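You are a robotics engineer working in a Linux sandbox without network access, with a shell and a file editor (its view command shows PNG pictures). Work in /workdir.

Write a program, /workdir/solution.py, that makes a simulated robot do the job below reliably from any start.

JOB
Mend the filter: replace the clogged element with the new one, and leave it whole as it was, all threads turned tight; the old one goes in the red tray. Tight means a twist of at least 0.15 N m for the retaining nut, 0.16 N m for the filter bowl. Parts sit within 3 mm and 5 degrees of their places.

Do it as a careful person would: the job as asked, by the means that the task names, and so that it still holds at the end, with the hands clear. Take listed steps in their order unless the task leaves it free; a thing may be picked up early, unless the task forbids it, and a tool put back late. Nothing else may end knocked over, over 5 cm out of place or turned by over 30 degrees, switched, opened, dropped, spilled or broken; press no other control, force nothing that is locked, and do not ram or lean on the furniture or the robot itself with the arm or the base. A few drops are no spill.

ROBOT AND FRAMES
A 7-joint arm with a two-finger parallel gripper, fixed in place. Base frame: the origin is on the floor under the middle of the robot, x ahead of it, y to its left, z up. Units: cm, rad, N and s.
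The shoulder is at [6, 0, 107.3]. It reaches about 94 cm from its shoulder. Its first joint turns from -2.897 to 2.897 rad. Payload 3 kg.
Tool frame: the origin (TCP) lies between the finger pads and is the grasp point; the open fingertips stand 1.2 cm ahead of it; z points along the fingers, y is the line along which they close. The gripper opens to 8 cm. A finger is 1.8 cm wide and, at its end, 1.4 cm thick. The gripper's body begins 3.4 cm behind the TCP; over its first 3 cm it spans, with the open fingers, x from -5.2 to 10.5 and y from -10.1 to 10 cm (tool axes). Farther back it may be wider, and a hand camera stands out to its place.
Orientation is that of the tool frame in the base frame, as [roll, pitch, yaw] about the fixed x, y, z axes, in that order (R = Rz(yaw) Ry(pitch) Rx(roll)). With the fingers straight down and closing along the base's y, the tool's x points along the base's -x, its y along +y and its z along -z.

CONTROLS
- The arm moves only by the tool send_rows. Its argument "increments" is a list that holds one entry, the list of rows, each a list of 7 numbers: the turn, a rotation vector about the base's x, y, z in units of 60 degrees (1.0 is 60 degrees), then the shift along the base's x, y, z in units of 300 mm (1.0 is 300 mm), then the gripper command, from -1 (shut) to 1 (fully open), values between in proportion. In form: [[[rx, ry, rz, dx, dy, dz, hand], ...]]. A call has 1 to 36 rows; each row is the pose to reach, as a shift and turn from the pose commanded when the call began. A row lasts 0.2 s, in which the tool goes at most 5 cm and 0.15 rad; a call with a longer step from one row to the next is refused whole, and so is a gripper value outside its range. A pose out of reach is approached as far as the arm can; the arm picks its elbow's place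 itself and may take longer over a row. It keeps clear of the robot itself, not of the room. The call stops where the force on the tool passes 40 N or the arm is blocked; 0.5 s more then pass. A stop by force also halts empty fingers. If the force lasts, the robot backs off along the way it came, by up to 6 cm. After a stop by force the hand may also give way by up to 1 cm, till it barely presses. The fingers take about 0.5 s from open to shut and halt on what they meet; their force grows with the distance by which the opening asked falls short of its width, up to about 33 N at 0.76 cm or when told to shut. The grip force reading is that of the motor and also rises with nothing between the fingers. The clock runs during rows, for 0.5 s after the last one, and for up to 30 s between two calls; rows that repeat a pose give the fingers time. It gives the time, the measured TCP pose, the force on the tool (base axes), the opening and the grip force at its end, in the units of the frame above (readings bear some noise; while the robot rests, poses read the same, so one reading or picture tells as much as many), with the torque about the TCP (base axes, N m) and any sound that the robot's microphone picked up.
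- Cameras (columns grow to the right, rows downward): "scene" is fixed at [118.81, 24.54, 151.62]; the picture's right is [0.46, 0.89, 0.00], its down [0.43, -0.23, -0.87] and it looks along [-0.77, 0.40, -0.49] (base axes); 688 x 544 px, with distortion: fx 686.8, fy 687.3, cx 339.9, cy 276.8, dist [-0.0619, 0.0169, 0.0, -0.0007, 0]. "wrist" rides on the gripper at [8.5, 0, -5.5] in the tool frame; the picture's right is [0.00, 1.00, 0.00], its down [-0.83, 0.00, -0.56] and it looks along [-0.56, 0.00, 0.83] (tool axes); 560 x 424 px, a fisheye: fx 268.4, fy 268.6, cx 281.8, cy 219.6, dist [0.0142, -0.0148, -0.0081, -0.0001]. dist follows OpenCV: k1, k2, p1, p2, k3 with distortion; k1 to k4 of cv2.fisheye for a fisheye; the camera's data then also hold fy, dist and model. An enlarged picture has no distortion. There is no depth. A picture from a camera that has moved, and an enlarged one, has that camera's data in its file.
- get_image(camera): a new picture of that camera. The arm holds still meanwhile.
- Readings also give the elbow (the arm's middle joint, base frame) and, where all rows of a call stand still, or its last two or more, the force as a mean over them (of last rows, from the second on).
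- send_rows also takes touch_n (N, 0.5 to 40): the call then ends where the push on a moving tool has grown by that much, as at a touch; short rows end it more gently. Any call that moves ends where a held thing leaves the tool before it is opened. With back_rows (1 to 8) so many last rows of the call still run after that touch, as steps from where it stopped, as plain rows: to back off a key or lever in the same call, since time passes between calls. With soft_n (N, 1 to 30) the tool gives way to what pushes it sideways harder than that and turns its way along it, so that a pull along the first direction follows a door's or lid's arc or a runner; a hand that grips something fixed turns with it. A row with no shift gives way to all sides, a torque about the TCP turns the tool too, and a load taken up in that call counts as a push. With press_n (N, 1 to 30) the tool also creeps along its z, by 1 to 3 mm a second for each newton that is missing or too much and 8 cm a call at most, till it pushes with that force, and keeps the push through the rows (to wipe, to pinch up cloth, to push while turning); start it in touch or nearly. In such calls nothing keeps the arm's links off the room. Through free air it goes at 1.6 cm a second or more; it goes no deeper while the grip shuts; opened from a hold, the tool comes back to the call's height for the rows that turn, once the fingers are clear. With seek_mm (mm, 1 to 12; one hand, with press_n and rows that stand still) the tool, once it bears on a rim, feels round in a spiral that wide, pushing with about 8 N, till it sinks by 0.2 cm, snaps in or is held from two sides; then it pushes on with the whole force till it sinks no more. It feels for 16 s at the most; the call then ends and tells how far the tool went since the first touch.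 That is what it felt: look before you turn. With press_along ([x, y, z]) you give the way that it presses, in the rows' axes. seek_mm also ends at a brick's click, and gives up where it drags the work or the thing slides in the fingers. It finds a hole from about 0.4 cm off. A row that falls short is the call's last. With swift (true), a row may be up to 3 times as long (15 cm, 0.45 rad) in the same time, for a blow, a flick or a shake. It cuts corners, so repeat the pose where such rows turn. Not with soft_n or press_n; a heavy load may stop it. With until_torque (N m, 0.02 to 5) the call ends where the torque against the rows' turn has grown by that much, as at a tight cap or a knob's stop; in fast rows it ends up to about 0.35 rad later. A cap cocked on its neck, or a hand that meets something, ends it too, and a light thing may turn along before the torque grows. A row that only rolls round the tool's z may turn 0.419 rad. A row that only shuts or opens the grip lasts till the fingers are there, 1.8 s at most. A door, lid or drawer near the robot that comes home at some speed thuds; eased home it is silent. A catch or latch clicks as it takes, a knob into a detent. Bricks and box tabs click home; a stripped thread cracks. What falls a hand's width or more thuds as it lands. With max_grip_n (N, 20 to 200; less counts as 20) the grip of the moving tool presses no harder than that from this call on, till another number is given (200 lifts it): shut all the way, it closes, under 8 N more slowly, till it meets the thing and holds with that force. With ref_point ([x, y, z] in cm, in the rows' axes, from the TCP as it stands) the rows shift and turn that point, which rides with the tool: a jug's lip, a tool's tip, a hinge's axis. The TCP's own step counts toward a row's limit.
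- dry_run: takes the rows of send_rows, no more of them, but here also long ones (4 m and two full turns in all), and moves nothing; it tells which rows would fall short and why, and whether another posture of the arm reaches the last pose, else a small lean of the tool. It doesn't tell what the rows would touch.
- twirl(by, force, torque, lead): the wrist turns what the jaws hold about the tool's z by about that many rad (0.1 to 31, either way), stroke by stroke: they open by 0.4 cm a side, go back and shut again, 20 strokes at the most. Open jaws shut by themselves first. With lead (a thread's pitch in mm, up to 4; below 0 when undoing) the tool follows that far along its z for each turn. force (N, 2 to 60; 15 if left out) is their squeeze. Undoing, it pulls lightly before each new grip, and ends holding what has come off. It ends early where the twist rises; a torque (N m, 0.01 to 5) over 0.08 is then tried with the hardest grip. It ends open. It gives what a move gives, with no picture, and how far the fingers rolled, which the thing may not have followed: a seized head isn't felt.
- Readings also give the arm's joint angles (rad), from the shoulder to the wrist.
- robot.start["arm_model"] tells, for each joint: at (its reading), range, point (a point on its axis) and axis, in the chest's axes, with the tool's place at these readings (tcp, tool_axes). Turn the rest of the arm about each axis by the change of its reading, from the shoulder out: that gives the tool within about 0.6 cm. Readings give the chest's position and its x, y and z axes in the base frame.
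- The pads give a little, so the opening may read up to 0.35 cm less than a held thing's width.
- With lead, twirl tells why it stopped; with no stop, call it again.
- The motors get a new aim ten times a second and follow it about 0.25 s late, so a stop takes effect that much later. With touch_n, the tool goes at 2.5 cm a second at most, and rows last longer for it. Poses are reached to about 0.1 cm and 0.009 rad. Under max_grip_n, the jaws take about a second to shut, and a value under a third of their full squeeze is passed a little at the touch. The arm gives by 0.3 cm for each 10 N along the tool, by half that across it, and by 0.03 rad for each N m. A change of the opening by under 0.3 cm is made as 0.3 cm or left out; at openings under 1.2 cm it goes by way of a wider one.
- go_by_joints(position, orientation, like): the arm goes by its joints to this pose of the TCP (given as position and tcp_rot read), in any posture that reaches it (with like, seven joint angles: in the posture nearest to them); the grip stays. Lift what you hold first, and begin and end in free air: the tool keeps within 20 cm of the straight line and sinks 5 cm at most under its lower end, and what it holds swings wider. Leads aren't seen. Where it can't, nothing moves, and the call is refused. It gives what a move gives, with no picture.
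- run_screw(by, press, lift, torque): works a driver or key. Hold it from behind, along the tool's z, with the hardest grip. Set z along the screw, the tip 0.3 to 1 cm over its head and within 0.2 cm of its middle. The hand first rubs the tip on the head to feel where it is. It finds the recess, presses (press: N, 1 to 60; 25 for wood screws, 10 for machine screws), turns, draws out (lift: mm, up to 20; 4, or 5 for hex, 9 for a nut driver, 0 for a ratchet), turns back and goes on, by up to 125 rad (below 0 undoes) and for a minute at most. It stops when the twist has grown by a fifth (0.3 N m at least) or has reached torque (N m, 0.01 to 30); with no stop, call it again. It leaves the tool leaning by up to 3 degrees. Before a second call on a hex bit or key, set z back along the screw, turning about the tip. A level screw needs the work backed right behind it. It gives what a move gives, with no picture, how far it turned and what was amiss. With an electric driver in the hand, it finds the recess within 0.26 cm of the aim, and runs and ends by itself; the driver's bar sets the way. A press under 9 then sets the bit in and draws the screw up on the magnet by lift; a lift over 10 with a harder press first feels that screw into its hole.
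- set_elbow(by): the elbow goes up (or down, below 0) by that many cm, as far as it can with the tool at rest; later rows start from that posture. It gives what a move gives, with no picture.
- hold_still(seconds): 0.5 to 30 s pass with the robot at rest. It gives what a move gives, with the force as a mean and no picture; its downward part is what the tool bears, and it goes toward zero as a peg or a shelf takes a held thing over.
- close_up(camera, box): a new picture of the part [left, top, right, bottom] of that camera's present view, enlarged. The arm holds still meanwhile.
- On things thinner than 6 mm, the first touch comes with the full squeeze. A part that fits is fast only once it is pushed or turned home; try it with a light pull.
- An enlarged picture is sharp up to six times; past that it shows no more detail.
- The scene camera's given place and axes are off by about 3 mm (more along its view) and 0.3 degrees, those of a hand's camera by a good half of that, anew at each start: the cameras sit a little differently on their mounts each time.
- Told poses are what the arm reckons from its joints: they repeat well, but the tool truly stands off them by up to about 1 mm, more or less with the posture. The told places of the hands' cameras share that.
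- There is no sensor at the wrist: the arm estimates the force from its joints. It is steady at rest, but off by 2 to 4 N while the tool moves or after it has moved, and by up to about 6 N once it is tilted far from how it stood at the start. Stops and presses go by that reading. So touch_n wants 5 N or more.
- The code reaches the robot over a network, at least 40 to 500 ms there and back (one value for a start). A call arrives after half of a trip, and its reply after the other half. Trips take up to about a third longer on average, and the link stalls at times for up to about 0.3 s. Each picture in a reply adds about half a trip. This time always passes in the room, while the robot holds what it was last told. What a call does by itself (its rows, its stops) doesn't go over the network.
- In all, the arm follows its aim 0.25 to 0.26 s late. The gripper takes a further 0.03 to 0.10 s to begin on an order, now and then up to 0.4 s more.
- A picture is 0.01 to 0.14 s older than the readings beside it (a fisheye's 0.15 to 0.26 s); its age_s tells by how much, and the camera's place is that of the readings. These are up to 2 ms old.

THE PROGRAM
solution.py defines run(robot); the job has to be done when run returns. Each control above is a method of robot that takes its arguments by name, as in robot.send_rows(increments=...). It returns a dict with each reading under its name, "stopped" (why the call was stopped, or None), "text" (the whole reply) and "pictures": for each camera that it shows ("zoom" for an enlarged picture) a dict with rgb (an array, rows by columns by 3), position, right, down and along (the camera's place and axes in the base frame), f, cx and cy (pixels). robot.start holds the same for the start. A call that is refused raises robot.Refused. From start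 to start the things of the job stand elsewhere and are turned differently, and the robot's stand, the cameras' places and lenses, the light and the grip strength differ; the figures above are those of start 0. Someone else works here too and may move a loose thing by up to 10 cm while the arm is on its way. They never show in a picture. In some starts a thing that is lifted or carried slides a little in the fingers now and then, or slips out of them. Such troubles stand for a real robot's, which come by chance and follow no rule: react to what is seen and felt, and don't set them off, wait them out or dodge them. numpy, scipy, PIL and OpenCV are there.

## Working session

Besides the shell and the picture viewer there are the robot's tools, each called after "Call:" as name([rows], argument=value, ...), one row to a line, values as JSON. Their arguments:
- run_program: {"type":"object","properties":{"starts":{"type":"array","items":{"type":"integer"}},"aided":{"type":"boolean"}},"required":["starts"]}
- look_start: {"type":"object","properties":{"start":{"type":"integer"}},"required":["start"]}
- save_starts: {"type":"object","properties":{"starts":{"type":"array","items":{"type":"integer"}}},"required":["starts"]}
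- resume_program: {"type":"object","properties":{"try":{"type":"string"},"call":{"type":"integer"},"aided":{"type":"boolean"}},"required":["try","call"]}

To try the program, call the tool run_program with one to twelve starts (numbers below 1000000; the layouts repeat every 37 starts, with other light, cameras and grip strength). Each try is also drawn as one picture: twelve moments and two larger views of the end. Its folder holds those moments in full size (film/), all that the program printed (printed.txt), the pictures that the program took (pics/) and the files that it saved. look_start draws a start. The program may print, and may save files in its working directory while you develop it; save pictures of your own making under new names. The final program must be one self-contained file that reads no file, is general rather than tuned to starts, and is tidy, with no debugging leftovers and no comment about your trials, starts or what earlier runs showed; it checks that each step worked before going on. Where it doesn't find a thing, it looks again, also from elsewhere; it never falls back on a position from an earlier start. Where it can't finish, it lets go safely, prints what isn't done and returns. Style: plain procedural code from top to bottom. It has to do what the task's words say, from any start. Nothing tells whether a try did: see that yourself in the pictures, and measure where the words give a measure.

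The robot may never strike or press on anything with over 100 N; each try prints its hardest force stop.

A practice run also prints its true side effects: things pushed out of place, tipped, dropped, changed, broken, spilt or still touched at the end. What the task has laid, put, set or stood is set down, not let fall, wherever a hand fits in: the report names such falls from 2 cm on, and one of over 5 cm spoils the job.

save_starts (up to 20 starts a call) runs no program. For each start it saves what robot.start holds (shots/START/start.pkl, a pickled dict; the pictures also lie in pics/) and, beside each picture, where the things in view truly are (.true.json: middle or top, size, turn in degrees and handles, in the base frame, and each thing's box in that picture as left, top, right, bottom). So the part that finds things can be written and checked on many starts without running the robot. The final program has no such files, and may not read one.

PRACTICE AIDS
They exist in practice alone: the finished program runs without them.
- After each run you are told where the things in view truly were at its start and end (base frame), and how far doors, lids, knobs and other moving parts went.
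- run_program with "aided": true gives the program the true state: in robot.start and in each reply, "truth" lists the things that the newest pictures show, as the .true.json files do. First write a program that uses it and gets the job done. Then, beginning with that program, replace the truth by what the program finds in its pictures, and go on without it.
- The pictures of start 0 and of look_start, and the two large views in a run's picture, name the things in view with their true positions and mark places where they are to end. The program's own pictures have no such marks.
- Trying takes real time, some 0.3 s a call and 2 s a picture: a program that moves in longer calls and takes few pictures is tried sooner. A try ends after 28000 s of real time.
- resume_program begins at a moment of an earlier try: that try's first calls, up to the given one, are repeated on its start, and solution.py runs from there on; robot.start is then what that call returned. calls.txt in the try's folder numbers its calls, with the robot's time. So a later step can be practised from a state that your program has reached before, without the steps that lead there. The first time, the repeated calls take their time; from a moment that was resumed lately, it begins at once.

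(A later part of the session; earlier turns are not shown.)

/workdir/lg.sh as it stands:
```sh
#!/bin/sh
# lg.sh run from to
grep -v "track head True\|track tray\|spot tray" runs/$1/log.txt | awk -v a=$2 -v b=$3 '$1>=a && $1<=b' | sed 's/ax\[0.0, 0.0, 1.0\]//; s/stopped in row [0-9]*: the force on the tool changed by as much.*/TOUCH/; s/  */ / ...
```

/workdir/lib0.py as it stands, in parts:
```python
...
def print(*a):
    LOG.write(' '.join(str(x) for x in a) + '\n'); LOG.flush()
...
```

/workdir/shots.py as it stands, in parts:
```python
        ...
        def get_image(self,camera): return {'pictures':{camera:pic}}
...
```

```bash
cd /workdir && cat p1_see.py p3_find.py
```

```text
"""Replaces the element of a bench filter: bowl off, nut off, old element out, new one in, nut and bowl on, tight."""
import cv2
import numpy as np
from scipy import ndimage, spatial
from scipy.spatial.transform import Rotation

BENCH = 74.0
SHOULDER = np.array([6.0, 0.0, 107.3])
UP = np.array([0.0, 0.0, 1.0])
LEVEL = np.eye(3)


# ---------------------------------------------------------------- shapes

def unit(v):
    return v / np.maximum(np.linalg.norm(v, axis=-1, keepdims=True), 1e-9)


def turned(vector):
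    return Rotation.from_rotvec(vector).as_matrix()


def drum(radius, low, high, tone=0.0):
    """A cylinder about z. Its tone is its contrast with what lies round it: below 0 dark, above 0 pale."""
    return dict(middle=np.array([0, 0, (low + high) / 2]), half=np.array([0, 0, (high - low) / 2]),
                radius=radius, tone=tone)


def block(xs, ys, zs, tone=0.0):
    spans = np.array([xs, ys, zs], float)
    return dict(middle=spans.mean(axis=1), half=np.ptp(spans, axis=1) / 2, radius=0.0, tone=tone)


def edge_samples(piece, spacing):
    """Samples along a piece's edges: point, direction, the normals of the two faces that meet there, tone, and the
    least steepness of view that shows them, which matters for a hole drawn as a piece with no height."""
    if piece["radius"]:
        angles = np.linspace(0, 2 * np.pi, int(8 / spacing) * 2 + 1, endpoint=False)
        corners = piece["radius"] / np.cos(angles[1] / 2) * np.c_[np.cos(angles), np.sin(angles), 0 * angles]
    else:
        corners = np.array([[-1, -1, 0], [1, -1, 0], [1, 1, 0], [-1, 1, 0]]) * piece["half"]
    sides = np.roll(corners, -1, axis=0) - corners
    normals = unit(np.cross(sides, UP))
    rise = piece["half"][2] * UP
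    rows = []
    for i, (corner, side) in enumerate(zip(corners + piece["middle"], sides)):
        count = max(1, round(np.linalg.norm(side) / spacing))
        for share in (np.arange(count) + 0.5) / count:
            rows += [[*(corner + share * side + end * rise), *unit(side), *normals[i], *(end * UP)] for end in (-1, 1)]
        count = round(2 * rise[2] / spacing)
        for share in (np.arange(count) + 0.5) / max(count, 1):
            rows.append([*(corner + (2 * share - 1) * rise), *UP, *normals[i], *normals[i - 1]])
    return np.c_[rows, np.tile([piece["tone"], -1.0 if rise[2] else 0.35], (len(rows), 1))]


def shape(*pieces, origin=0.0, spacing=0.6, layer="tone", **facts):
    """A rigid thing, its origin so high over its foot, with fine edge samples to fit and rough ones to search."""
    pieces = [dict(piece, middle=piece["middle"] - origin * UP) for piece in pieces]
    fine, rough = (np.vstack([edge_samples(piece, step) for piece in pieces]) for step in (spacing, 2.2 * spacing))
    return dict(facts, pieces=pieces, origin=origin, layer=layer, points=fine[:, :3],
                fine=fine[fine[:, 12] != 0], rough=rough[rough[:, 12] != 0])


def distance(points, pieces, place, turn):
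    """Signed distance of base-frame points from the pieces of a thing at that pose."""
    local = (points - place) @ turn
    nearest = np.full(local.shape[:-1], np.inf)
    for piece in pieces:
        x, y, z = np.moveaxis(abs(local - piece["middle"]) - piece["half"], -1, 0)
        flat = np.hypot(np.maximum(x, 0), np.maximum(y, 0)) + np.minimum(np.maximum(x, y), 0) - piece["radius"]
        nearest = np.minimum(nearest, np.hypot(np.maximum(flat, 0), np.maximum(z, 0)) + np.minimum(np.maximum(flat, z), 0))
    return nearest


def fingers(opening):
    half = opening / 2
    return [block((-0.9, 0.9), sorted((side * half, side * (half + thick))), zs)
            for side in (-1, 1) for thick, zs in ((1.5, (-1.2, 1.2)), (2.8, (-3.4, -1.2)))]


PALM = shape(block((-5.2, 3.5), (-10.1, 10.1), (-11, -3.4)), block((3.5, 10.5), (-3.5, 3.5), (-9, -3.4)),
             drum(6.5, -30, -11), spacing=2)
PLATE = block((-6, 6), (-5, 5), (0, 0.6), -0.25)
FILTER = shape(dict(PLATE, tone=-0.15), drum(2.89, 3.2, 12.05, -0.15), drum(1.65, 12.05, 14.2, -0.15))
BOARD_LEAN = turned([-0.49, 0, 0])
FLOORS = {"head": 0.6, "tray": 0.4}

# Of a part: width is where the fingers take it; grip and side_grip are how far from its middle along its axis they
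# take it standing and lying; rests are the (tilt, height of its middle) in which it can lie on the bench; seat is
# the height of its middle over the bench when fitted; thread is how much higher it sits before it is screwed down.
THINGS = {
    "head": shape(PLATE, drum(3.57, 0.6, 3.2), block((-5.8, 5.8), (-0.9, 0.9), (0.6, 2.8)), drum(0.3, 3.2, 9.6)),
    "tray": shape(block((-5.5, 5.5), (-5.5, 5.5), (0, 3.5), 0.25), layer="pink"),
    "board": shape(block((-21, 21), (0, 0.3), (0, 30), 0.15), *[block((-21, 21), (0, 0.3), (z, z)) for z in range(2, 30, 2)],
                   spacing=1.2),
    "bowl": shape(drum(2.87, 0, 1.3, -0.25), drum(2.8, 1.3, 8.4, -0.1), drum(2.89, 8.4, 8.85, -0.35),
                  drum(1.63, 8.85, 11, -0.2), origin=5.5, width=3.3, grip=5.0, side_grip=5.0,
                  rests=[(0, 5.5), (np.pi / 2, 2.88)], seat=8.7, thread=0.55, pitch=2),
    "nut": shape(drum(1.58, 0, 0.35, 0.15), drum(1.25, 0.35, 1.8, 0.1), drum(0.33, 1.8, 1.8, -0.2), origin=0.9,
                 width=2.5, grip=1.05, side_grip=0.5, rests=[(0, 0.9), (np.pi, 0.9), (1.73, 1.42)],
                 seat=9.3, thread=0.7, pitch=1),
    "old element": shape(drum(1.98, 0, 5.2, -0.4), origin=2.6, width=3.95, grip=1.7, side_grip=0.0,
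                         rests=[(0, 2.6), (np.pi / 2, 1.98)], seat=5.8, thread=0.0),
    "new element": shape(drum(1.98, 0, 0.4, -0.25), drum(1.85, 0.4, 4.8, -0.08), drum(1.98, 4.8, 5.2, -0.45), origin=2.6,
                         width=3.95, grip=1.7, side_grip=1.4, rests=[(0, 2.6), (np.pi / 2, 1.98)], seat=5.8, thread=0.0),
}


# ---------------------------------------------------------------- pictures

def as_view(picture):
    view = dict(picture, position=np.array(picture["position"], float), hiders=[],
                axes=np.array([picture["right"], picture["down"], picture["along"]], float).T)
    red, green, blue = cv2.split(cv2.GaussianBlur(picture["rgb"].astype(np.float32), (0, 0), 0.6))
    view["tone"] = 0.3 * red + green + blue + 5
    view["pink"] = np.maximum(red - 2 * green + blue, 40) + 40
    return view


def remounted(view, error):
    """The view with its camera shifted and turned by an error given in the camera's own axes."""
    return dict(view, position=view["position"] + view["axes"] @ error[:3], axes=view["axes"] @ turned(error[3:]))


def project(view, points):
    """Pixels of base-frame points, and whether the picture holds them."""
    x, y, z = ((points - view["position"]) @ view["axes"]).T
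    if view.get("model") == "fisheye":
        off = np.maximum(np.hypot(x, y), 1e-9)
        angle = np.arctan2(off, z)
        scale = angle * np.polyval([*view["dist"][::-1], 1], angle ** 2) / off
        a, b, seen = x * scale, y * scale, (angle < 1.05) & (y < 0.76 * z)
    else:
        k1, k2, p1, p2, k3 = view.get("dist", [0] * 5)
        a, b = x / np.maximum(z, 1), y / np.maximum(z, 1)
        r2 = a * a + b * b
        scale, seen = np.polyval([k3, k2, k1, 1], r2), (z > 1) & (r2 < 1)
        a, b = a * scale + 2 * p1 * a * b + p2 * (r2 + 2 * a * a), b * scale + p1 * (r2 + 2 * b * b) + 2 * p2 * a * b
    u, v = view["f"] * a + view["cx"] - 0.5, view.get("fy", view["f"]) * b + view["cy"] - 0.5
    rows, columns = view["tone"].shape
    return u, v, seen & (u > 1) & (v > 1) & (u < columns - 2) & (v < rows - 2)


def sample(view, points, layer="tone"):
    """A layer of the picture at base-frame points; NaN where the picture doesn't hold them."""
    u, v, seen = project(view, points.reshape(-1, 3))
    values = np.full(len(u), np.nan)
    values[seen] = ndimage.map_coordinates(view[layer], [v[seen], u[seen]], order=1)
    return values.reshape(points.shape[:-1])


def hidden(view, points, hiders, margin=0.0):
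    """Whether any of the (pieces, place, turn) stands between these points and the camera."""
    rays = view["position"] - points
    steps = points[:, None] + np.linspace(0, 0.9, 60)[:, None] ** 1.5 * rays[:, None]
    return np.any([distance(steps, *hider).min(axis=1) < margin for hider in hiders] + [np.zeros(len(points), bool)], axis=0)


def outline(view, edges, places, turn):
    """The edge samples on a thing's outline at each place: which place, point, outward direction and tone."""
    points, along, first, second = (edges[:, k:k + 3] @ turn.T for k in (0, 3, 6, 9))
    to_camera = view["position"] - places
    facing = [to_camera @ normal.T - np.sum(points * normal, axis=1) for normal in (first, second)]
    owner, index = np.nonzero((facing[0] * facing[1] < 0) & (unit(to_camera) @ turn[:, 2:] > edges[:, 13]))
    across = unit(np.cross(along[index], to_camera[owner] - points[index]))
    across *= np.sign(np.sum(across * (first + second)[index], axis=1))[:, None]
    return owner, places[owner] + points[index], across, edges[index, 12]


def open_outline(view, thing, place, turn):
    """The outline samples of a thing at one pose that nothing hides; pale ones only where the thing ends."""
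    _, points, across, tone = outline(view, thing["fine"], place[None], turn)
    itself, nearer = [(thing["pieces"], place, turn)], unit(view["position"] - points)
    keep = ~hidden(view, points + 0.05 * across + 0.1 * nearer, itself) & ~hidden(view, points, view["hiders"], 0.15)
    keep &= (tone < 0) | ~hidden(view, points + 0.1 * across - 3 * nearer, itself)
    return points[keep], across[keep], tone[keep]


def agreement(view, points, across, tone, probe, layer):
    """How much of its expected contrast each outline sample shows; NaN outside the picture."""
    inside, outside = sample(view, points - probe * across, layer), sample(view, points + probe * across, layer)
    return np.clip(np.sign(tone) * (inside - outside) / (inside + outside), -abs(tone), abs(tone))


def rough_match(views, thing, places, turn, probe):
    """How well the pictures show the thing's outline at each of many places, up to 1."""
    shown, expected, whole = np.zeros((3, len(places)))
    for view in views:
        owner, points, across, tone = outline(view, thing["rough"], places, turn)
        contrast = agreement(view, points, across, tone, probe, thing["layer"])
        shown += np.bincount(owner, np.nan_to_num(contrast), len(places))
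        expected += np.bincount(owner, np.isfinite(contrast) * abs(tone), len(places))
        whole += np.bincount(owner, abs(tone), len(places))
    return shown / np.maximum(expected, 0.4 * whole + 1e-9)


def fine_match(views, thing, place, turn):
    """How well the pictures show the thing's unhidden outline at exactly this pose, up to 1."""
    shown, expected, count = 0.0, 1e-9, 0
    for view in views:
        points, across, tone = open_outline(view, thing, place, turn)
        probe = np.clip(1.6 * np.linalg.norm(place - view["position"]) / view["f"], 0.13, 0.4)
        contrast = agreement(view, points, across, tone, probe, thing["layer"])
        seen = np.isfinite(contrast)
        shown, expected, count = shown + contrast[seen].sum(), expected + abs(tone[seen]).sum(), count + seen.sum()
    return shown / expected * min(1.0, count / 20)


def edge_offsets(view, thing, place, turn, reach):
    """Outline samples, their outward directions, how far out the picture has each edge, and how clearly."""
    points, across, tone = open_outline(view, thing, place, turn)
    stride = np.maximum(reach / 8, 0.3 * np.linalg.norm(points - view["position"], axis=1) / view["f"])
    lines = points[:, None] + (stride[:, None] * np.arange(-11, 12))[..., None] * across[:, None]
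    profile = np.nan_to_num(sample(view, lines, thing["layer"]))
    drop = (profile[:, :-6] - profile[:, 6:]) / (profile.mean(axis=1) * tone + 1e-9)[:, None] * profile.all(axis=1)[:, None]
    spots = np.arange(-8, 9)
    best = np.argmax(drop * (1 - 0.4 * (spots / 8) ** 2), axis=1)
    peak = drop[np.arange(len(best)), best]
    crest = np.maximum(drop - 0.6 * peak[:, None], 0) * (abs(spots - spots[best][:, None]) <= 4)
    offset = stride * (crest @ spots) / np.maximum(crest.sum(axis=1), 1e-9)
    return points, across, offset, np.clip(peak - 0.2, 0, 1) * np.minimum(abs(tone) / 0.2, 1)


def refine(views, thing, place, turn, give, reach, axes=LEVEL, mount=None):
    """Fits a thing's pose to the pictures' edges. The six numbers of give say how freely it shifts along and turns
    about each of the axes. With mount, the error of the camera's mount is fitted too and added to it."""
    give = np.r_[give, [0.12] * 3, [0.002] * 3] if mount is not None else np.r_[give, [0] * 6]
    moved = np.zeros(12)
    for width in np.maximum(reach * np.array([1, 1, 0.6, 0.4, 0.25, 0.2]), 0.14):
        rows, offsets, weights = [], [], []
        for view in views:
            view = remounted(view, give[6:] * moved[6:])
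            points, across, offset, clarity = edge_offsets(view, thing, place, turn, width)
            rows.append(np.c_[across @ axes, np.cross(points - place, across) @ axes, -across @ view["axes"],
                              -np.cross(points - view["position"], across) @ view["axes"]])
            offsets.append(offset)
            weights.append(clarity)
        rows, offsets, weights = np.vstack(rows) * give, np.concatenate(offsets), np.concatenate(weights)
        step = np.zeros(12)
        for tolerance in np.array([2, 1, 0.5, 0.3, 0.3, 0.3]) * width:
            pull = rows.T * weights / (1 + ((offsets - rows @ step) / tolerance) ** 2) ** 2 / 0.08 ** 2
            step = np.linalg.solve(pull @ rows + np.eye(12), pull @ offsets - moved)
        moved += step
        place, turn = place + axes @ (give * step)[:3], turned(axes @ (give * step)[3:6]) @ turn
    if mount is not None:
        mount += give[6:] * moved[6:]
    return place, turn


def grid(centre, radius, step, z=BENCH):
    steps = np.arange(-round(radius / step), round(radius / step) + 1) * step
    offsets = np.stack(np.meshgrid(steps, steps), axis=-1).reshape(-1, 2)
    offsets = offsets[np.linalg.norm(offsets, axis=1) <= radius]
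    return np.c_[centre[:2] + offsets, np.full(len(offsets), z)]


def yaws(count, span=2 * np.pi):
    return [turned(UP * span * k / count) for k in range(count)]


def search(views, thing, places, turns, probe, count=4):
    """The best few (score, place, turn) of a thing among the given places and turns, set apart from each other."""
    scores = np.array([rough_match(views, thing, places, turn, probe) for turn in turns])
    best, scores, found = scores.argmax(axis=0), scores.max(axis=0), []
    while len(found) < count and np.any(scores > 0):
        k = np.argmax(scores)
        found.append((scores[k], places[k], turns[best[k]]))
        scores[np.linalg.norm(places - places[k], axis=1) < 4 * probe] = 0
    return found


def best_of(fits):
    return max([(0.0, None, None), *fits], key=lambda fit: fit[0])


def best_fit(views, thing, places, turns, probe, give, count=4, axes=LEVEL):
    """Searches, fits the best few, and gives the (score, place, turn) that the pictures bear out best."""
    fits = [refine(views, thing, place, turn, give, 1.5 * probe, axes)
            for _, place, turn in search(views, thing, places, turns, probe, count)]
    return best_of((fine_match(views, thing, *fit), *fit) for fit in fits)


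# ---------------------------------------------------------------- finding things

SURE, CERTAIN = 0.5, 0.75     # how much of a thing's outline the pictures must bear out


def look():
    """A picture from the hand's camera, which knows what the fingers hide."""
    view = remounted(as_view(now["robot"].get_image(camera="wrist")["pictures"]["wrist"]), now["mount"])
    view["fingers"] = [(fingers(now["reply"]["opening"]), *tool_pose())]
    view["held"] = [(THINGS[now["held"][0]]["pieces"], *held_pose(*tool_pose()))] if now["held"] else []
    return view


def seeing(name, views):
    """The views with everything noted that may hide the named thing."""
    others = [(THINGS[other]["pieces"], *where[other]) for other in where if other not in (name, "tray", "board")]
    in_hand = now["held"] and now["held"][0] == name
    return [dict(view, hiders=others + view["fingers"] + ([] if in_hand else view["held"])) for view in views]


def look_round(centre, z=104.0):
    """Four pictures from over a place, with the hand turned a quarter further for each."""
    place = drawn_in(centre, 75 if z > 96 else 78, z)
    rolls = [1.4, 0, -1.4, -2.8] if now["reply"]["joint angles"][6] > -0.7 else [-2.8, -1.4, 0, 1.4]
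    views = []
    for roll in rolls:
        travel(place, pointing_down(place, roll))
        views.append(look())
    return views


def likely_filters(view):
    """Where a picture from afar suggests that the filter stands, the likeliest place first."""
    places = grid(SHOULDER, 88, 0.8)
    places = places[project(view, places)[2] & (np.linalg.norm((places - SHOULDER)[:, :2], axis=1) > 35)]
    bowls = search([view], THINGS["bowl"], places + THINGS["bowl"]["seat"] * UP, [LEVEL], 0.7, 15)
    fits = [best_of(search([view], FILTER, grid(place, 3, 0.5), yaws(18, np.pi), 0.5, 1)) for _, place, _ in bowls
            if not hidden(view, place[None], [(PALM["pieces"], *tool_pose())])[0]]
    return [place for score, place, _ in sorted(fits, key=lambda fit: -fit[0]) if score > 0.4]


def find_filter():
    """Finds and measures the filter. Gives the pictures from over it."""
    tried = []
    for attempt in range(8):
        scene = as_view(now["robot"].get_image(camera="scene")["pictures"]["scene"])
        guesses = likely_filters(scene)[:2] + [at_bearing(angle, 62, BENCH) for angle in np.arange(-1.8, 2.5, 0.6)]
        guess = next(guess for guess in guesses if all(np.linalg.norm(guess - place) > 5 for place in tried))
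        tried.append(guess)
        face(guess)
        views, mount = seeing("head", look_round(guess)), np.zeros(6)
        for _, place, turn in search(views, FILTER, grid(guess, 22, 0.5), yaws(18, np.pi), 0.4, 1):
            place, turn = refine(views, FILTER, place, turn, [1, 1, 0, 0, 0, 0.1], 0.6, mount=mount)
            if fine_match([remounted(view, mount) for view in views], FILTER, place, turn) > SURE:
                return measure_filter(place, turn, views if np.linalg.norm(place - guess) < 4 else look_round(place))
    raise Trouble("the filter isn't to be found")


def measure_filter(place, turn, views):
    """Measures where the filter's head is, and on its plate how the hand's camera is mounted."""
    where.update({name: (place + THINGS[name]["seat"] * UP, LEVEL) for name in ("bowl", "nut", "old element")})
    both = seeing("head", views + look_round(place, 93.0))
    place, turn = refine(both, THINGS["head"], place, turn, [1, 1, 0.03, 0, 0, 0.1], 0.5, mount=now["mount"])
    where["head"] = (place, turn if turn[:, 1] @ (place - SHOULDER) > 0 else turn @ turned(UP * np.pi))
    return [remounted(view, now["mount"]) for view in views]


def find_board(views):
    """Notes the instruction board that leans behind the filter, if there is one."""
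    place, turn = where["head"]
    turns = [turned(UP * angle) @ turn @ BOARD_LEAN for angle in np.arange(-0.6, 0.61, 0.06)]
    score, *pose = best_of(search(views, THINGS["board"], grid(place + 21 * turn[:, 1], 20, 1.3), turns, 1.1, 1))
    if score > SURE:
        where["board"] = refine(seeing("board", views), THINGS["board"], *pose, [1, 1, 0, 0, 0, 0.1], 1.5)


def map_bench(views):
    """Notes where the bench isn't bare for other reasons than the things of the job."""
    steps = np.arange(-42, 42.1, 0.5)
    cells = np.stack([*np.meshgrid(steps, steps), np.zeros((len(steps),) * 2)], axis=-1) + where["head"][0]
    bare = np.zeros(cells.shape[:2], bool)
    for view in views:
        tone = np.log(sample(view, cells))
        tone = np.nan_to_num(tone - np.nanmedian(tone[np.linalg.norm(cells - where["head"][0], axis=-1) < 17]), nan=9)
        bare |= (abs(tone) < 0.45) & (ndimage.maximum_filter(tone, 3) - ndimage.minimum_filter(tone, 3) < 0.18)
    for name in where:
        bare |= distance(cells + UP, THINGS[name]["pieces"], *where[name]) < 3
    now["taken"] = cells[~bare]
    bulky = ndimage.binary_opening(~bare, np.ones((7, 7)))
    now["clutter"] = cells[::2, ::2][bulky[::2, ::2]] + 8 * UP


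def on_filter(name):
    return name in where and np.linalg.norm((where[name][0] - where["head"][0])[:2]) < 1


def floor_spots(name, centre, radius, step):
    """Places on the bench, the filter's plate and the tray's floor where no other thing of the job stands."""
    spots = grid(centre, radius, step)
    for other in where.keys() - {name, "tray"}:
        spots = spots[distance(spots + 2 * UP, THINGS[other]["pieces"], *where[other]) > 0.8]
    for other in where.keys() & FLOORS.keys():
        spots[distance(spots + 0.1 * UP, THINGS[other]["pieces"][:1], *where[other]) < 0, 2] = BENCH + FLOORS[other]
    return spots


def spot_part(name, views, centre, radius, anywhere):
    """The best (score, place, turn) of a part on the filter or within the radius, in any way that it can rest.
    Places where other things were seen at first count only with anywhere."""
    thing, views, fits = THINGS[name], seeing(name, views), []
    spots = floor_spots(name, centre, radius, 0.5)
    if len(now["taken"]) and not anywhere:
        spots = spots[spatial.cKDTree(now["taken"]).query(spots)[0] > 0.4]
    if name != "new element" or not on_filter("old element"):
        places = where["head"][0] + (thing["seat"] + np.arange(0, thing["thread"] + 1.5, 0.2))[:, None] * UP
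        fits.append(best_fit(views, thing, places, [LEVEL], 0.25, [0.2, 0.2, 0.3, 0.03, 0.03, 0], 1))
    for tilt, height in thing["rests"]:
        if best_of(fits)[0] > CERTAIN:
            return best_of(fits)
        turns = [spin @ turned([tilt, 0, 0]) for spin in yaws(24 if 0 < tilt < np.pi else 1)]
        fits.append(best_fit(views, thing, spots + height * UP, turns, 0.35, [1, 1, 0.15, 0.02, 0.02, 0.2]))
    score, place, _ = best_of(fits)
    if score > 0.5 * SURE:
        spots = floor_spots(name, place, 2, 0.25) + height * UP
        fits += [best_fit(views, thing, spots, [turn], 0.2, [1, 1, 0.15, 0.02, 0.02, 0.2], 1) for turn in turns[::2]]
    return best_of(fits)


def spot_tray(views, centre, radius):
    return best_fit(seeing("tray", views), THINGS["tray"], grid(centre, radius, 1.0), yaws(6, np.pi / 2), 0.9,
                    [1, 1, 0, 0, 0, 0.3], 1)


def find(name, centre, views=None):
    """Looks for the tray or a part from over the place where it should be, then from other places."""
    where.pop(name, None)
    axis, turn = where["head"]
    for k, over in enumerate([centre, axis + 16 * turn[:, 0], axis - 14 * turn[:, 0], axis - 10 * turn[:, 1], centre]):
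        if k or not views:
            views = look_round(over)
        radius = 18 if k == 0 and np.linalg.norm((over - axis)[:2]) > 1 else 32
        score, *pose = spot_tray(views, over, radius) if name == "tray" else spot_part(name, views, over, radius, k > 2)
        if score > SURE:
            where[name] = tuple(pose)
            return
    raise Trouble(f"the {name} isn't to be found")


def track(name, view, radius=1.0):
    """Measures anew, in one picture, a thing that should be near its last place. Gives False if it isn't there."""
    place, turn = where[name]
    if name == "tray":
        score, *pose = spot_tray([view], place, 12)
    else:
        spin = 0.02 if name == "head" else 0.15 * (abs(turn[2, 2]) < 0.7)
        score, *pose = best_fit(seeing(name, [view]), THINGS[name], grid(place, radius, 0.2, place[2]), [turn], 0.22,
                                [1, 1, 0, 0, 0, spin], 1)
    if score > 0.8 * SURE:
        where[name] = tuple(pose)
    return score > 0.8 * SURE


def height_on_filter(name, view):
    """Measures the filter anew, and how far a part on it is over its seat."""
    track("head", view)
    thing = THINGS[name]
    seat = where["head"][0] + thing["seat"] * UP
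    score, place, turn = best_fit(seeing(name, [view]), thing, seat + np.arange(-0.3, 1.6, 0.1)[:, None] * UP, [LEVEL],
                                  0.18, [0.03, 0.03, 0.5, 0, 0, 0], 1)
    if score < 0.8 * SURE:
        raise Mishap(f"the {name} isn't to be seen on the filter")
    where[name] = (np.r_[seat[:2], place[2]], turn)
    return place[2] - seat[2]


def measure_held(view):
    """Measures where the held part sits between the fingers, in which it may have slid."""
    name, _, twist = now["held"]
    tcp, tool = tool_pose()
    place, turn = held_pose(tcp, tool)
    score, place, _ = best_fit(seeing(name, [view]), THINGS[name], place - np.arange(-0.3, 1.7, 0.1)[:, None] * UP, [turn],
                               0.17, [0.1, 0.05, 0.5, 0, 0, 0], 1, tool)
    if score > 0.6 * SURE:
        now["held"] = (name, (place - tcp) @ tool, twist)
```

Call:
run_program(starts=[0,6,20,27], aided=true)

```text
start 0: the program ran to its end; ended at 1032 s after 403 calls; force stops 0; side effects: element old was dropped, not set down; picture: runs/021_start0/film.png
truly, at the start (base frame, cm): new element middle [38.8, 79.9, 76.6], turned 54.0 degrees; retaining nut middle [34.7, 68.0, 83.3], turned 0.0 degrees; filter bowl middle [34.7, 68.0, 82.7], turned 0.0 degrees; clogged element middle [34.7, 68.0, 79.8], turned 0.0 degrees; red tray top [19.7, 70.0, 74.4], turned 180.0 degrees
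truly, at the end (base frame, cm): new element middle [34.7, 68.0, 79.8], turned 32.0 degrees; retaining nut middle [34.7, 68.0, 83.3], turned 9.0 degrees; filter bowl middle [34.7, 68.0, 82.7], turned 25.0 degrees; clogged element middle [19.6, 70.0, 77.0], turned 4.0 degrees; red tray top [19.7, 70.1, 74.4], turned -180.0 degrees; waste tray middle [19.7, 70.1, 75.7], turned 0.0 degrees; lens clip middle [4.5, 57.0, 74.9], turned 0.0 degrees; clamp ring middle [9.0, 72.0, 74.4], turned 180.0 degrees; long scan lens middle [3.5, 64.5, 75.3], turned 0.0 degrees; rotor nut middle [9.0, 80.0, 74.8], turned 0.0 degrees; lens clip middle [-1.5, 57.0, 74.9], turned 0.0 degrees; polygon mirror middle [0.5, 72.0, 74.6], turned 0.0 degrees
truly, parts that move: air supply lever turns from 0 (shut) to 90 (open) degrees: 0 at the start, 0 to 0 on the way, 0 at the end
Mishap: the bowl slipped out of the fingers.
Mishap: the nut slipped out of the fingers.
Mishap: the old element slipped out of the fingers.
Mishap: the old element slipped out of the fingers.
Mishap: the new element slipped out of the fingers.
The filter is mended: new element in, nut and bowl tight, old element in the tray.

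start 6: the program ran to its end; ended at 390 s after 105 calls; force stops 0; side effects: filter bowl on the floor; picture: runs/021_start6/film.png
truly, at the start (base frame, cm): new element middle [39.8, 68.8, 76.6], turned 131.0 degrees; retaining nut middle [19.7, 78.0, 83.3], turned 0.0 degrees; filter bowl middle [19.7, 78.0, 82.7], turned 0.0 degrees; clogged element middle [19.7, 78.0, 79.8], turned 0.0 degrees; red tray top [4.7, 80.0, 74.4], turned 180.0 degrees
truly, at the end (base frame, cm): new element middle [39.8, 68.8, 76.6], turned 131.0 degrees; retaining nut middle [19.7, 78.0, 83.3], turned 0.0 degrees; filter bowl middle [-50.2, 14.3, 2.9], turned 135.0 degrees; clogged element middle [19.7, 78.0, 79.8], turned 0.0 degrees; red tray top [4.2, 80.6, 74.4], turned 179.0 degrees; waste tray middle [4.2, 80.6, 75.7], turned -1.0 degrees; lens clip middle [-10.5, 67.0, 74.9], turned 0.0 degrees; long scan lens middle [-11.5, 74.5, 75.3], turned 0.0 degrees; lens clip middle [-16.5, 67.0, 74.9], turned 0.0 degrees; clamp ring middle [-6.0, 82.0, 74.4], turned 180.0 degrees; polygon mirror middle [-14.5, 82.0, 74.6], turned 0.0 degrees; rotor nut middle [-6.0, 90.0, 74.8], turned 0.0 degrees
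truly, parts that move: air supply lever turns from 0 (shut) to 90 (open) degrees: 0 at the start, 0 to 0 on the way, 0 at the end
Mishap: the bowl slipped out of the fingers.
Stopped, as the bowl isn't to be found. Not done: take the bowl off; take the nut off; put the old element in the tray; put the new element on; screw the nut tight; screw the bowl tight.

start 20: the program ran to its end; ended at 674 s after 263 calls; force stops 0; side effects: element old was dropped, not set down; picture: runs/021_start20/film.png
truly, at the start (base frame, cm): new element middle [61.9, 54.7, 76.6], turned -114.0 degrees; retaining nut middle [64.7, 43.0, 83.3], turned 0.0 degrees; filter bowl middle [64.7, 43.0, 82.7], turned 0.0 degrees; clogged element middle [64.7, 43.0, 79.8], turned 0.0 degrees; red tray top [49.7, 45.0, 74.4], turned 180.0 degrees; scan head plate middle [7.0, 45.0, 77.0], turned 0.0 degrees; lens clip middle [28.5, 32.0, 74.9], turned 0.0 degrees; long scan lens middle [33.5, 39.5, 75.3], turned 0.0 degrees; polygon mirror middle [30.5, 47.0, 74.6], turned 0.0 degrees; lens clip middle [34.5, 32.0, 74.9], turned 0.0 degrees; beam sensor middle [30.5, 55.0, 75.5], turned 0.0 degrees; clamp ring middle [39.0, 47.0, 74.4], turned 180.0 degrees
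truly, at the end (base frame, cm): new element middle [62.0, 54.9, 76.6], turned -120.0 degrees; retaining nut middle [56.9, 38.7, 74.9], turned -124.0 degrees; filter bowl middle [57.4, 62.2, 76.9], turned -36.0 degrees; clogged element middle [57.4, 54.1, 75.9], turned 99.0 degrees; red tray top [49.6, 45.0, 74.4], turned 180.0 degrees; waste tray middle [49.6, 45.0, 75.7], turned 0.0 degrees; clamp ring middle [39.0, 47.0, 74.4], turned 180.0 degrees; rotor nut middle [39.0, 55.0, 74.8], turned 0.0 degrees; long scan lens middle [33.5, 39.5, 75.3], turned 0.0 degrees; lens clip middle [34.5, 32.0, 74.9], turned 0.0 degrees; polygon mirror middle [30.5, 47.0, 74.6], turned 0.0 degrees; beam sensor middle [30.5, 55.0, 75.5], turned 0.0 degrees; lens clip middle [28.5, 32.0, 74.9], turned 0.0 degrees; leaflet middle [54.2, 77.1, 87.3], turned 14.0 degrees
truly, parts that move: air supply lever turns from 0 (shut) to 90 (open) degrees: 0 at the start, 0 to 0 on the way, 0 at the end
Mishap: the bowl slipped out of the fingers.
Mishap: the nut slipped out of the fingers.
Mishap: the old element slipped out of the fingers.
Mishap: the hand has no room to take the bowl.
Mishap: the hand has no room to take the bowl.
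Mishap: the hand has no room to take the bowl.
Mishap: the hand has no room to take the bowl.
Mishap: the hand has no room to take the bowl.
Mishap: the hand has no room to take the bowl.
Mishap: the hand has no room to take the bowl.
Mishap: the hand has no room to take the bowl.
Mishap: the hand has no room to take the bowl.
Mishap: the hand has no room to take the bowl.
Mishap: the hand has no room to take the bowl.
Stopped, as the hand has no room to take the bowl. Not done: put the old element in the tray; put the new element on; screw the nut tight; screw the bowl tight.

start 27: the program ran to its end; ended at 1014 s after 420 calls; force stops 0; side effects: none; picture: runs/021_start27/film.png
truly, at the start (base frame, cm): new element middle [16.7, 81.6, 76.6], turned -158.0 degrees; retaining nut middle [24.7, 68.0, 83.3], turned 0.0 degrees; filter bowl middle [24.7, 68.0, 82.7], turned 0.0 degrees; clogged element middle [24.7, 68.0, 79.8], turned 0.0 degrees; red tray top [9.7, 70.0, 74.4], turned -180.0 degrees; lens clip middle [-11.5, 57.0, 74.9], turned 0.0 degrees; lens clip middle [-5.5, 57.0, 74.9], turned 0.0 degrees
truly, at the end (base frame, cm): new element middle [25.2, 61.9, 77.0], turned -170.0 degrees; retaining nut middle [11.5, 58.9, 74.9], turned 127.0 degrees; filter bowl middle [39.5, 65.6, 76.9], turned -28.0 degrees; clogged element middle [9.6, 70.1, 77.0], turned -29.0 degrees; red tray top [9.8, 70.3, 74.4], turned -178.0 degrees; waste tray middle [9.8, 70.3, 75.7], turned 2.0 degrees; clamp ring middle [-1.0, 72.0, 74.4], turned -180.0 degrees; lens clip middle [-5.5, 57.0, 74.9], turned 0.0 degrees; long scan lens middle [-6.5, 64.5, 75.3], turned 0.0 degrees; leaflet middle [18.3, 97.2, 87.3], turned -2.0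 degrees; rotor nut middle [-1.0, 80.0, 74.8], turned 0.0 degrees; air supply lever middle [56.2, 79.0, 81.7], turned to 0.0 degrees (shut 0.0, open 90.0)
truly, parts that move: air supply lever turns from 0 (shut) to 90 (open) degrees: 0 at the start, 0 to 0 on the way, 0 at the end
Mishap: the bowl slipped out of the fingers.
Mishap: the nut slipped out of the fingers.
Mishap: the old element slipped out of the fingers.
Mishap: the new element slipped out of the fingers.
Mishap: the new element isn't where it was.
Mishap: the new element isn't where it was.
Mishap: the new element isn't where it was.
Mishap: the new element isn't where it was.
Mishap: the new element isn't where it was.
Mishap: the new element isn't where it was.
Mishap: the new element isn't where it was.
Mishap: the new element isn't where it was.
Mishap: the new element isn't where it was.
Mishap: the new element isn't where it was.
Mishap: the new element isn't where it was.
Stopped, as the new element isn't where it was. Not done: put the new element on; screw the nut tight; screw the bowl tight.
```

```bash
cd /workdir && ./lg.sh 021_start27 780 900 170 | head -60; echo; ./lg.sh 021_start20 590 700 170 | head -40
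```

```text
 786.6 spot new element (0.68 [25.21,61.37,76.72] ax[0.01,-0.01,1.0]) true [25.2,61.9,77.0] tilt 14
 786.6 > put_on new element
 786.6 > stand_up new element
 786.6 grip [25.21,61.37,78.61] ax[0.0,0.26,-0.97] roll -0.34 tilt 0.00
 802.3 track new element True 0.42 ([25.25,61.9,76.72] ax[0.01,-0.01,1.0]) true [25.2,61.9,77.0] tilt 14
 805.8 track new element True 0.44 ([25.21,62.09,76.72] ax[0.01,-0.01,1.0]) true [25.2,61.9,77.0] tilt 14
 809.4 track new element True 0.47 ([25.25,62.47,76.72] ax[0.01,-0.01,1.0]) true [25.2,61.9,77.0] tilt 14
 813.0 track new element False 0.34 ([25.25,62.47,76.72] ax[0.01,-0.01,1.0]) true [25.2,61.9,77.0] tilt 14
 813.0 ! reach_round Mishap("the new element isn't where it was")
 813.0 ! put_on Mishap("the new element isn't where it was")
 813.0 > recover new element
 815.9 > find new element [25.25,62.47,76.72]
 832.1 spot new element (0.69 [25.18,61.38,76.72] ax[0.02,-0.01,1.0]) true [25.2,61.9,77.0] tilt 14
 832.1 > put_on new element
 832.1 > stand_up new element
 832.1 grip [25.18,61.38,78.61] ax[0.0,0.26,-0.97] roll -0.34 tilt 0.00
 847.9 track new element False 0.40 ([25.18,61.38,76.72] ax[0.02,-0.01,1.0]) true [25.2,61.9,77.0] tilt 14
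 847.9 ! reach_round Mishap("the new element isn't where it was")
 847.9 ! put_on Mishap("the new element isn't where it was")
 847.9 > recover new element
 850.8 > find new element [25.18,61.38,76.72]
 866.4 spot new element (0.68 [25.21,61.36,76.72] ax[0.01,-0.01,1.0]) true [25.2,61.9,77.0] tilt 14
 866.4 > put_on new element
 866.4 > stand_up new element
 866.4 grip [25.21,61.36,78.62] ax[0.0,0.26,-0.97] roll -0.34 tilt 0.00
 882.0 track new element False 0.40 ([25.21,61.36,76.72] ax[0.01,-0.01,1.0]) true [25.2,61.9,77.0] tilt 14
 882.0 ! reach_round Mishap("the new element isn't where it was")
 882.0 ! put_on Mishap("the new element isn't where it was")
 882.0 > recover new element
 884.8 > find new element [25.21,61.36,76.72]

 597.7 spot old element (0.83 [57.62,54.0,75.93] ax[0.99,0.16,0.01]) true [57.4,54.1,75.9] tilt 90
 597.7 > discard old element
 597.7 ! discard Mishap('the hand has no room to take the bowl')
 597.7 > recover old element
 603.5 > find old element [57.62,54.0,75.93]
 614.2 spot old element (0.83 [57.62,53.99,76.0] ax[0.99,0.16,0.01]) true [57.4,54.1,75.9] tilt 90
 614.2 > discard old element
 614.2 ! discard Mishap('the hand has no room to take the bowl')
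 614.2 > recover old element
 620.0 > find old element [57.62,53.99,76.0]
 630.8 spot old element (0.82 [57.64,53.99,76.01] ax[0.99,0.17,0.0]) true [57.4,54.1,75.9] tilt 90
 630.8 > discard old element
 630.8 ! discard Mishap('the hand has no room to take the bowl')
 630.8 > recover old element
 636.5 > find old element [57.64,53.99,76.01]
 647.2 spot old element (0.82 [57.62,54.0,76.04] ax[0.99,0.16,-0.0]) true [57.4,54.1,75.9] tilt 90
 647.2 > discard old element
 647.2 ! discard Mishap('the hand has no room to take the bowl')
 647.2 > recover old element
 652.9 > find old element [57.62,54.0,76.04]
 663.7 spot old element (0.84 [57.63,53.99,75.96] ax[0.99,0.17,0.01]) true [57.4,54.1,75.9] tilt 90
 663.7 > discard old element
 663.7 ! discard Mishap('the hand has no room to take the bowl')
 663.7 > withdraw
 673.9 cpu 71.82
```

```bash
cd /workdir && grep -n "DROP\|! \|^ *[0-9.]* *> " runs/021_start0/log.txt | cut -c1-150; grep "DROP" runs/021_start6/log.txt
```

```text
1:   0.0 > face [34.6, 67.5, 74.0]
5:  39.5 > find tray [34.69, 68.06, 74.0] (. . . .)
7:  39.5 > find new element [34.69, 68.06, 74.0] (. . . .)
9:  39.5 > take_off bowl
27: 162.3  > put_aside
28: 170.0   DROP bowl ([46.68, 64.3, 91.62] ax[-0.17, -0.23, 0.96])
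30: 174.1  ! put_aside Mishap('the bowl slipped out of the fingers')
31: 174.1 ! take_off Mishap('the bowl slipped out of the fingers')
32: 174.1 > recover bowl
33: 176.5  > find bowl [46.68, 64.31, 91.63]
35: 190.5 > take_off bowl
36: 190.5 > take_off nut
62: 414.4  > put_aside
63: 420.6   DROP nut ([24.82, 61.29, 87.64] ax[-0.06, -0.25, 0.97])
64: 424.6  ! put_aside Mishap('the nut slipped out of the fingers')
65: 424.6 ! take_off Mishap('the nut slipped out of the fingers')
66: 424.6 > recover nut
67: 427.1  > find nut [24.81, 61.29, 87.65]
69: 440.1 > take_off nut
70: 440.1 > discard old element
81: 461.2 ! discard Mishap('the old element slipped out of the fingers')
82: 461.2 > recover old element
83: 463.7  > find old element [34.67, 68.07, 88.3]
85: 478.7 > discard old element
95: 503.9  DROP old element ([21.88, 70.06, 89.3] ax[-0.04, -0.2, 0.98])
97: 507.7 ! discard Mishap('the old element slipped out of the fingers')
98: 507.7 > recover old element
99: 510.2  > find old element [21.86, 70.07, 89.3]
101: 526.0 > discard old element
117: 569.0 > put_on new element
118: 569.0  > stand_up new element
126: 600.8  DROP new element ([28.57, 64.82, 89.49] ax[-0.11, -0.27, 0.96])
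128: 604.6 ! put_on Mishap('the new element slipped out of the fingers')
129: 604.6 > recover new element
130: 607.0  > find new element [28.54, 64.84, 89.47]
132: 621.6 > put_on new element
133: 621.6  > stand_up new element
149: 663.2 > screw_on nut
150: 663.2  > put_on nut
151: 663.2   > stand_up nut
198: 889.2 > screw_on bowl
199: 889.2  > put_on bowl
200: 889.2   > stand_up bowl
237:1026.2 > withdraw
 184.5   DROP bowl ([9.24, 72.59, 92.04] ax[0.0, -0.45, 0.89])
```

```bash
cd /workdir && for d in runs/0*; do [ -f $d/log.txt ] && grep -B4 "slipped" $d/log.txt | grep -B4 "! \(put_aside\|discard\|put_on\|take_off\|screw_on\) Mishap('the .* slipped" | grep -q . && { echo "== $d"; grep "left the tool\|DROP\|hold None\|hold " $d/log.txt | grep -B1 "left the tool" | cut -c1-210; }; done 2>/dev/null | head -70; ls runs
```

```text
== runs/018_start0
 154.9  hold None 3.26 32.80
 156.8     * send_rows (34.83 67.78 94.54) op 0.00 F (-0.80 -0.10 0.30) T 0.02 q3 0.8 q7 -3.3 el 123 stopped in row 5: the held thing left the tool; the commande
== runs/018_start27
 375.2  hold None 2.48 25.80
 387.9     * send_rows (36.63 58.07 86.42) op 0.00 F (1.10 0.50 -1.20) T 0.16 q3 0.3 q7 -0.1 el 129 stopped in row 3: the held thing left the tool; the commande heard: thud
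--
 586.9    hold None 3.08 26.50
 588.9       * send_rows (36.91 58.43 84.24) op 0.00 F (1.20 1.60 -0.60) T -0.06 q3 0.1 q7 -0.1 el 129 stopped in row 6: the held thing left the tool; the commande
 627.2   hold None 2.52 25.50
 631.5     * send_rows (29.11 63.82 88.18) op 0.00 F (0.30 -0.70 -2.20) T 0.03 q3 -0.2 q7 -2.3 el 130 stopped in row 6: the held thing left the tool; the commande heard: thud
== runs/021_start0
 459.3  hold None 3.94 32.80
 461.2    * send_rows (34.67 68.08 90.03) op 0.00 F (-1.30 -0.30 0.30) T 0.05 q3 0.6 q7 -0.7 el 123 stopped in row 7: the held thing left the tool; the commande
== runs/021_start20
== runs/021_start27
== runs/021_start6
003_start0
004_start0
005_start0
006_start0
007_start0
008_start0
009_start0
010_start17
010_start19
010_start3
010_start33
010_start36
010_start4
010_start6
010_start7
011_start3
011_start36
012_start0
012_start1
012_start18
012_start20
012_start22
012_start23
012_start27
012_start28
012_start36
012_start5
012_start6
012_start7
013_start27
013_start36
013_start6
014_start27
014_start36
014_start6
015_start27
015_start36
015_start6
016_start27
016_start36
016_start6
017_start0
017_start22
017_start27
017_start5
018_start0
018_start22
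018_start27
018_start5
019_start0
020_start0
021_start0
021_start20
021_start27
021_start6
```

View /workdir/runs/021_start20/film.png

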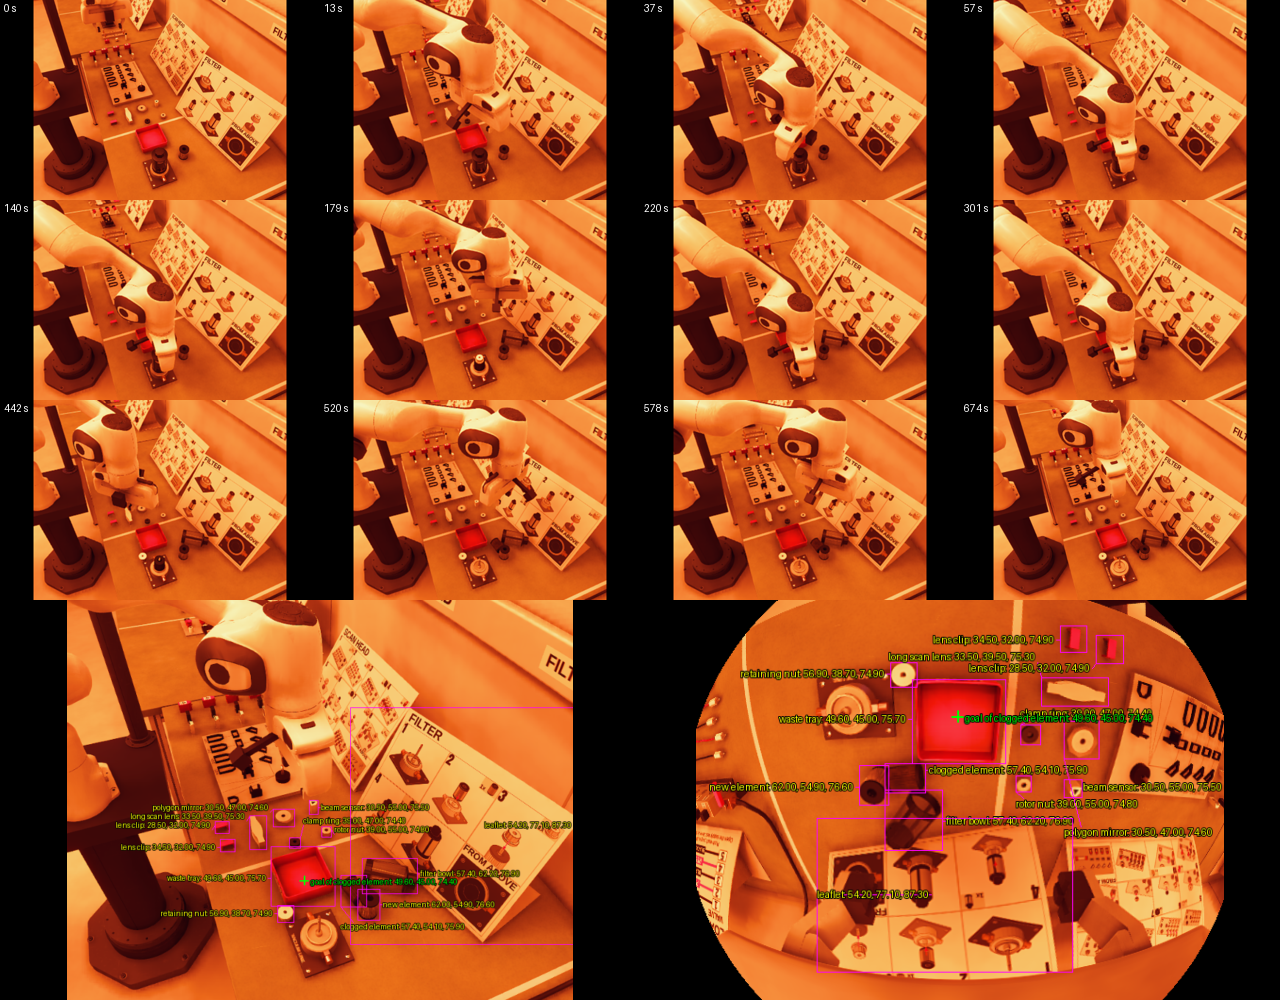

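```bash
cd /workdir && grep -n "twirl" runs/021_start0/calls.txt | cut -c1-260; ./lg.sh 021_start0 690 1030 260 | grep -v "track\|held\|grip\|reached\|> " ; grep -l crack runs/*/log.txt
```

```text
31:31 121.8 s twirl
47:47 161.3 s twirl
77:77 280.6 s twirl
93:93 361.2 s twirl
109:109 413.4 s twirl
304:304 776.5 s twirl
321:321 854.0 s twirl
339:339 886.8 s twirl
380:380 994.5 s twirl
396:396 1023.8 s twirl
 697.5 lower gap 1.19
 701.2 * send_rows (34.93 67.95 85.19) op 2.50 F (0.40 1.20 1.10) T 0.17 q3 0.6 q7 -1.3 el 120 TOUCH
 701.2 lower gap -0.03
 703.6 height nut 0.64 1.00 true [34.7,68.0,83.9] tilt 0
 707.7 height nut 0.58 0.93 true [34.7,68.0,83.9] tilt 0
 709.0 height nut 0.53 0.93 true [34.7,68.0,83.9] tilt 0
 711.7 height nut 0.50 0.81 true [34.7,68.0,83.9] tilt 0
 776.5 * twirl (34.71 68.02 84.71) op 3.90 F (-1.10 -0.10 1.20) T 0.02 q3 -0.0 q7 2.0 el 122 fingers rolled: 18.5 strokes: 7
 778.7 height nut 0.33 0.99 true [34.7,68.0,83.6] tilt 0
 785.8 height nut 0.26 0.96 true [34.7,68.0,83.6] tilt 0
 787.1 height nut 0.25 0.96 true [34.7,68.0,83.6] tilt 0
 789.8 height nut 0.25 0.86 true [34.7,68.0,83.6] tilt 0
 854.0 * twirl (34.70 68.02 84.23) op 3.87 F (-0.20 0.20 0.20) T 0.08 q3 -0.1 q7 2.0 el 122 fingers rolled: 18.5 strokes: 7
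 856.4 height nut 0.01 1.00 true [34.7,68.0,83.3] tilt 0
 864.5 height nut -0.04 1.00 true [34.7,68.0,83.3] tilt 0
 865.8 height nut -0.05 1.00 true [34.7,68.0,83.3] tilt 0
 868.7 height nut -0.04 0.92 true [34.7,68.0,83.3] tilt 0
 886.8 * twirl (34.74 67.98 84.35) op 3.97 F (-0.80 0.50 0.60) T 0.05 q3 0.4 q7 -0.6 el 121 the twist at the wrist rose to the torque asked for fingers rolled: 0.733 strokes: 2
 889.2 height nut 0.05 1.00 true [34.7,68.0,83.3] tilt 0
 904.0 hold None 3.30 32.80
 913.4 lower gap 1.21
 918.3 * send_rows (34.70 68.08 88.34) op 3.30 F (-0.40 1.30 1.00) T 0.17 q3 0.4 q7 -0.5 el 123 TOUCH
 918.3 lower gap -0.03
 920.8 height bowl 0.52 0.71 true [34.7,68.0,83.3] tilt 0
 923.5 height bowl 0.51 0.69 true [34.7,68.0,83.3] tilt 0
 924.7 height bowl 0.51 0.69 true [34.7,68.0,83.3] tilt 0
 927.2 height bowl 0.52 0.71 true [34.7,68.0,83.3] tilt 0
 994.5 * twirl (34.67 68.04 87.77) op 5.09 F (0.30 0.00 0.40) T 0.10 q3 -0.0 q7 1.8 el 123 fingers rolled: 18.326 strokes: 7
 997.2 height bowl -0.04 0.66 true [34.7,68.0,82.7] tilt 0
1003.7 height bowl -0.06 0.71 true [34.7,68.0,82.7] tilt 0
1004.9 height bowl -0.10 0.69 true [34.7,68.0,82.7] tilt 0
1007.4 height bowl -0.08 0.70 true [34.7,68.0,82.7] tilt 0
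1023.8 * twirl (34.71 68.06 87.68) op 5.09 F (0.10 -0.20 0.50) T 0.02 q3 0.3 q7 -0.3 el 122 the twist at the wrist rose to the torque asked for fingers rolled: 0.192 strokes: 2
1026.2 height bowl -0.09 0.67 true [34.7,68.0,82.7] tilt 0
```

```bash
cd /workdir && cat > solution.py <<'EOF'
def run(robot):
    def state():
        t = {x['name']: x for x in robot.get_image(camera='wrist').get('truth', [])}
        return [(n, t[n].get('turn') or t[n].get('turn_deg') or t[n].get('yaw'), t[n].get('centre')) for n in ('retaining nut', 'new element') if n in t]
    t = robot.get_image(camera='wrist').get('truth', [])
    print([x for x in t if x['name'] == 'retaining nut'])
    for tq in (0.1, 0.15, 0.2, 0.25, 0.3, 0.35, 0.4, 0.5, 0.6, 0.8, 1.1):
        r = robot.twirl(by=3, force=30, lead=1, torque=tq)
        print(tq, r['stopped'], [l for l in r['text'].split('\n') if 'rolled' in l or 'heard' in l], state())
        if 'crack' in r['text']: break
    print(r['text'])
EOF
sed -n 334,340p runs/021_start0/calls.txt | cut -c1-200
```

```text
334 868.9 s get_image
335 870.0 s send_rows
336 871.8 s send_rows
337 871.9 s get_image
338 873.0 s send_rows
339 886.8 s twirl
340 888.0 s send_rows
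```

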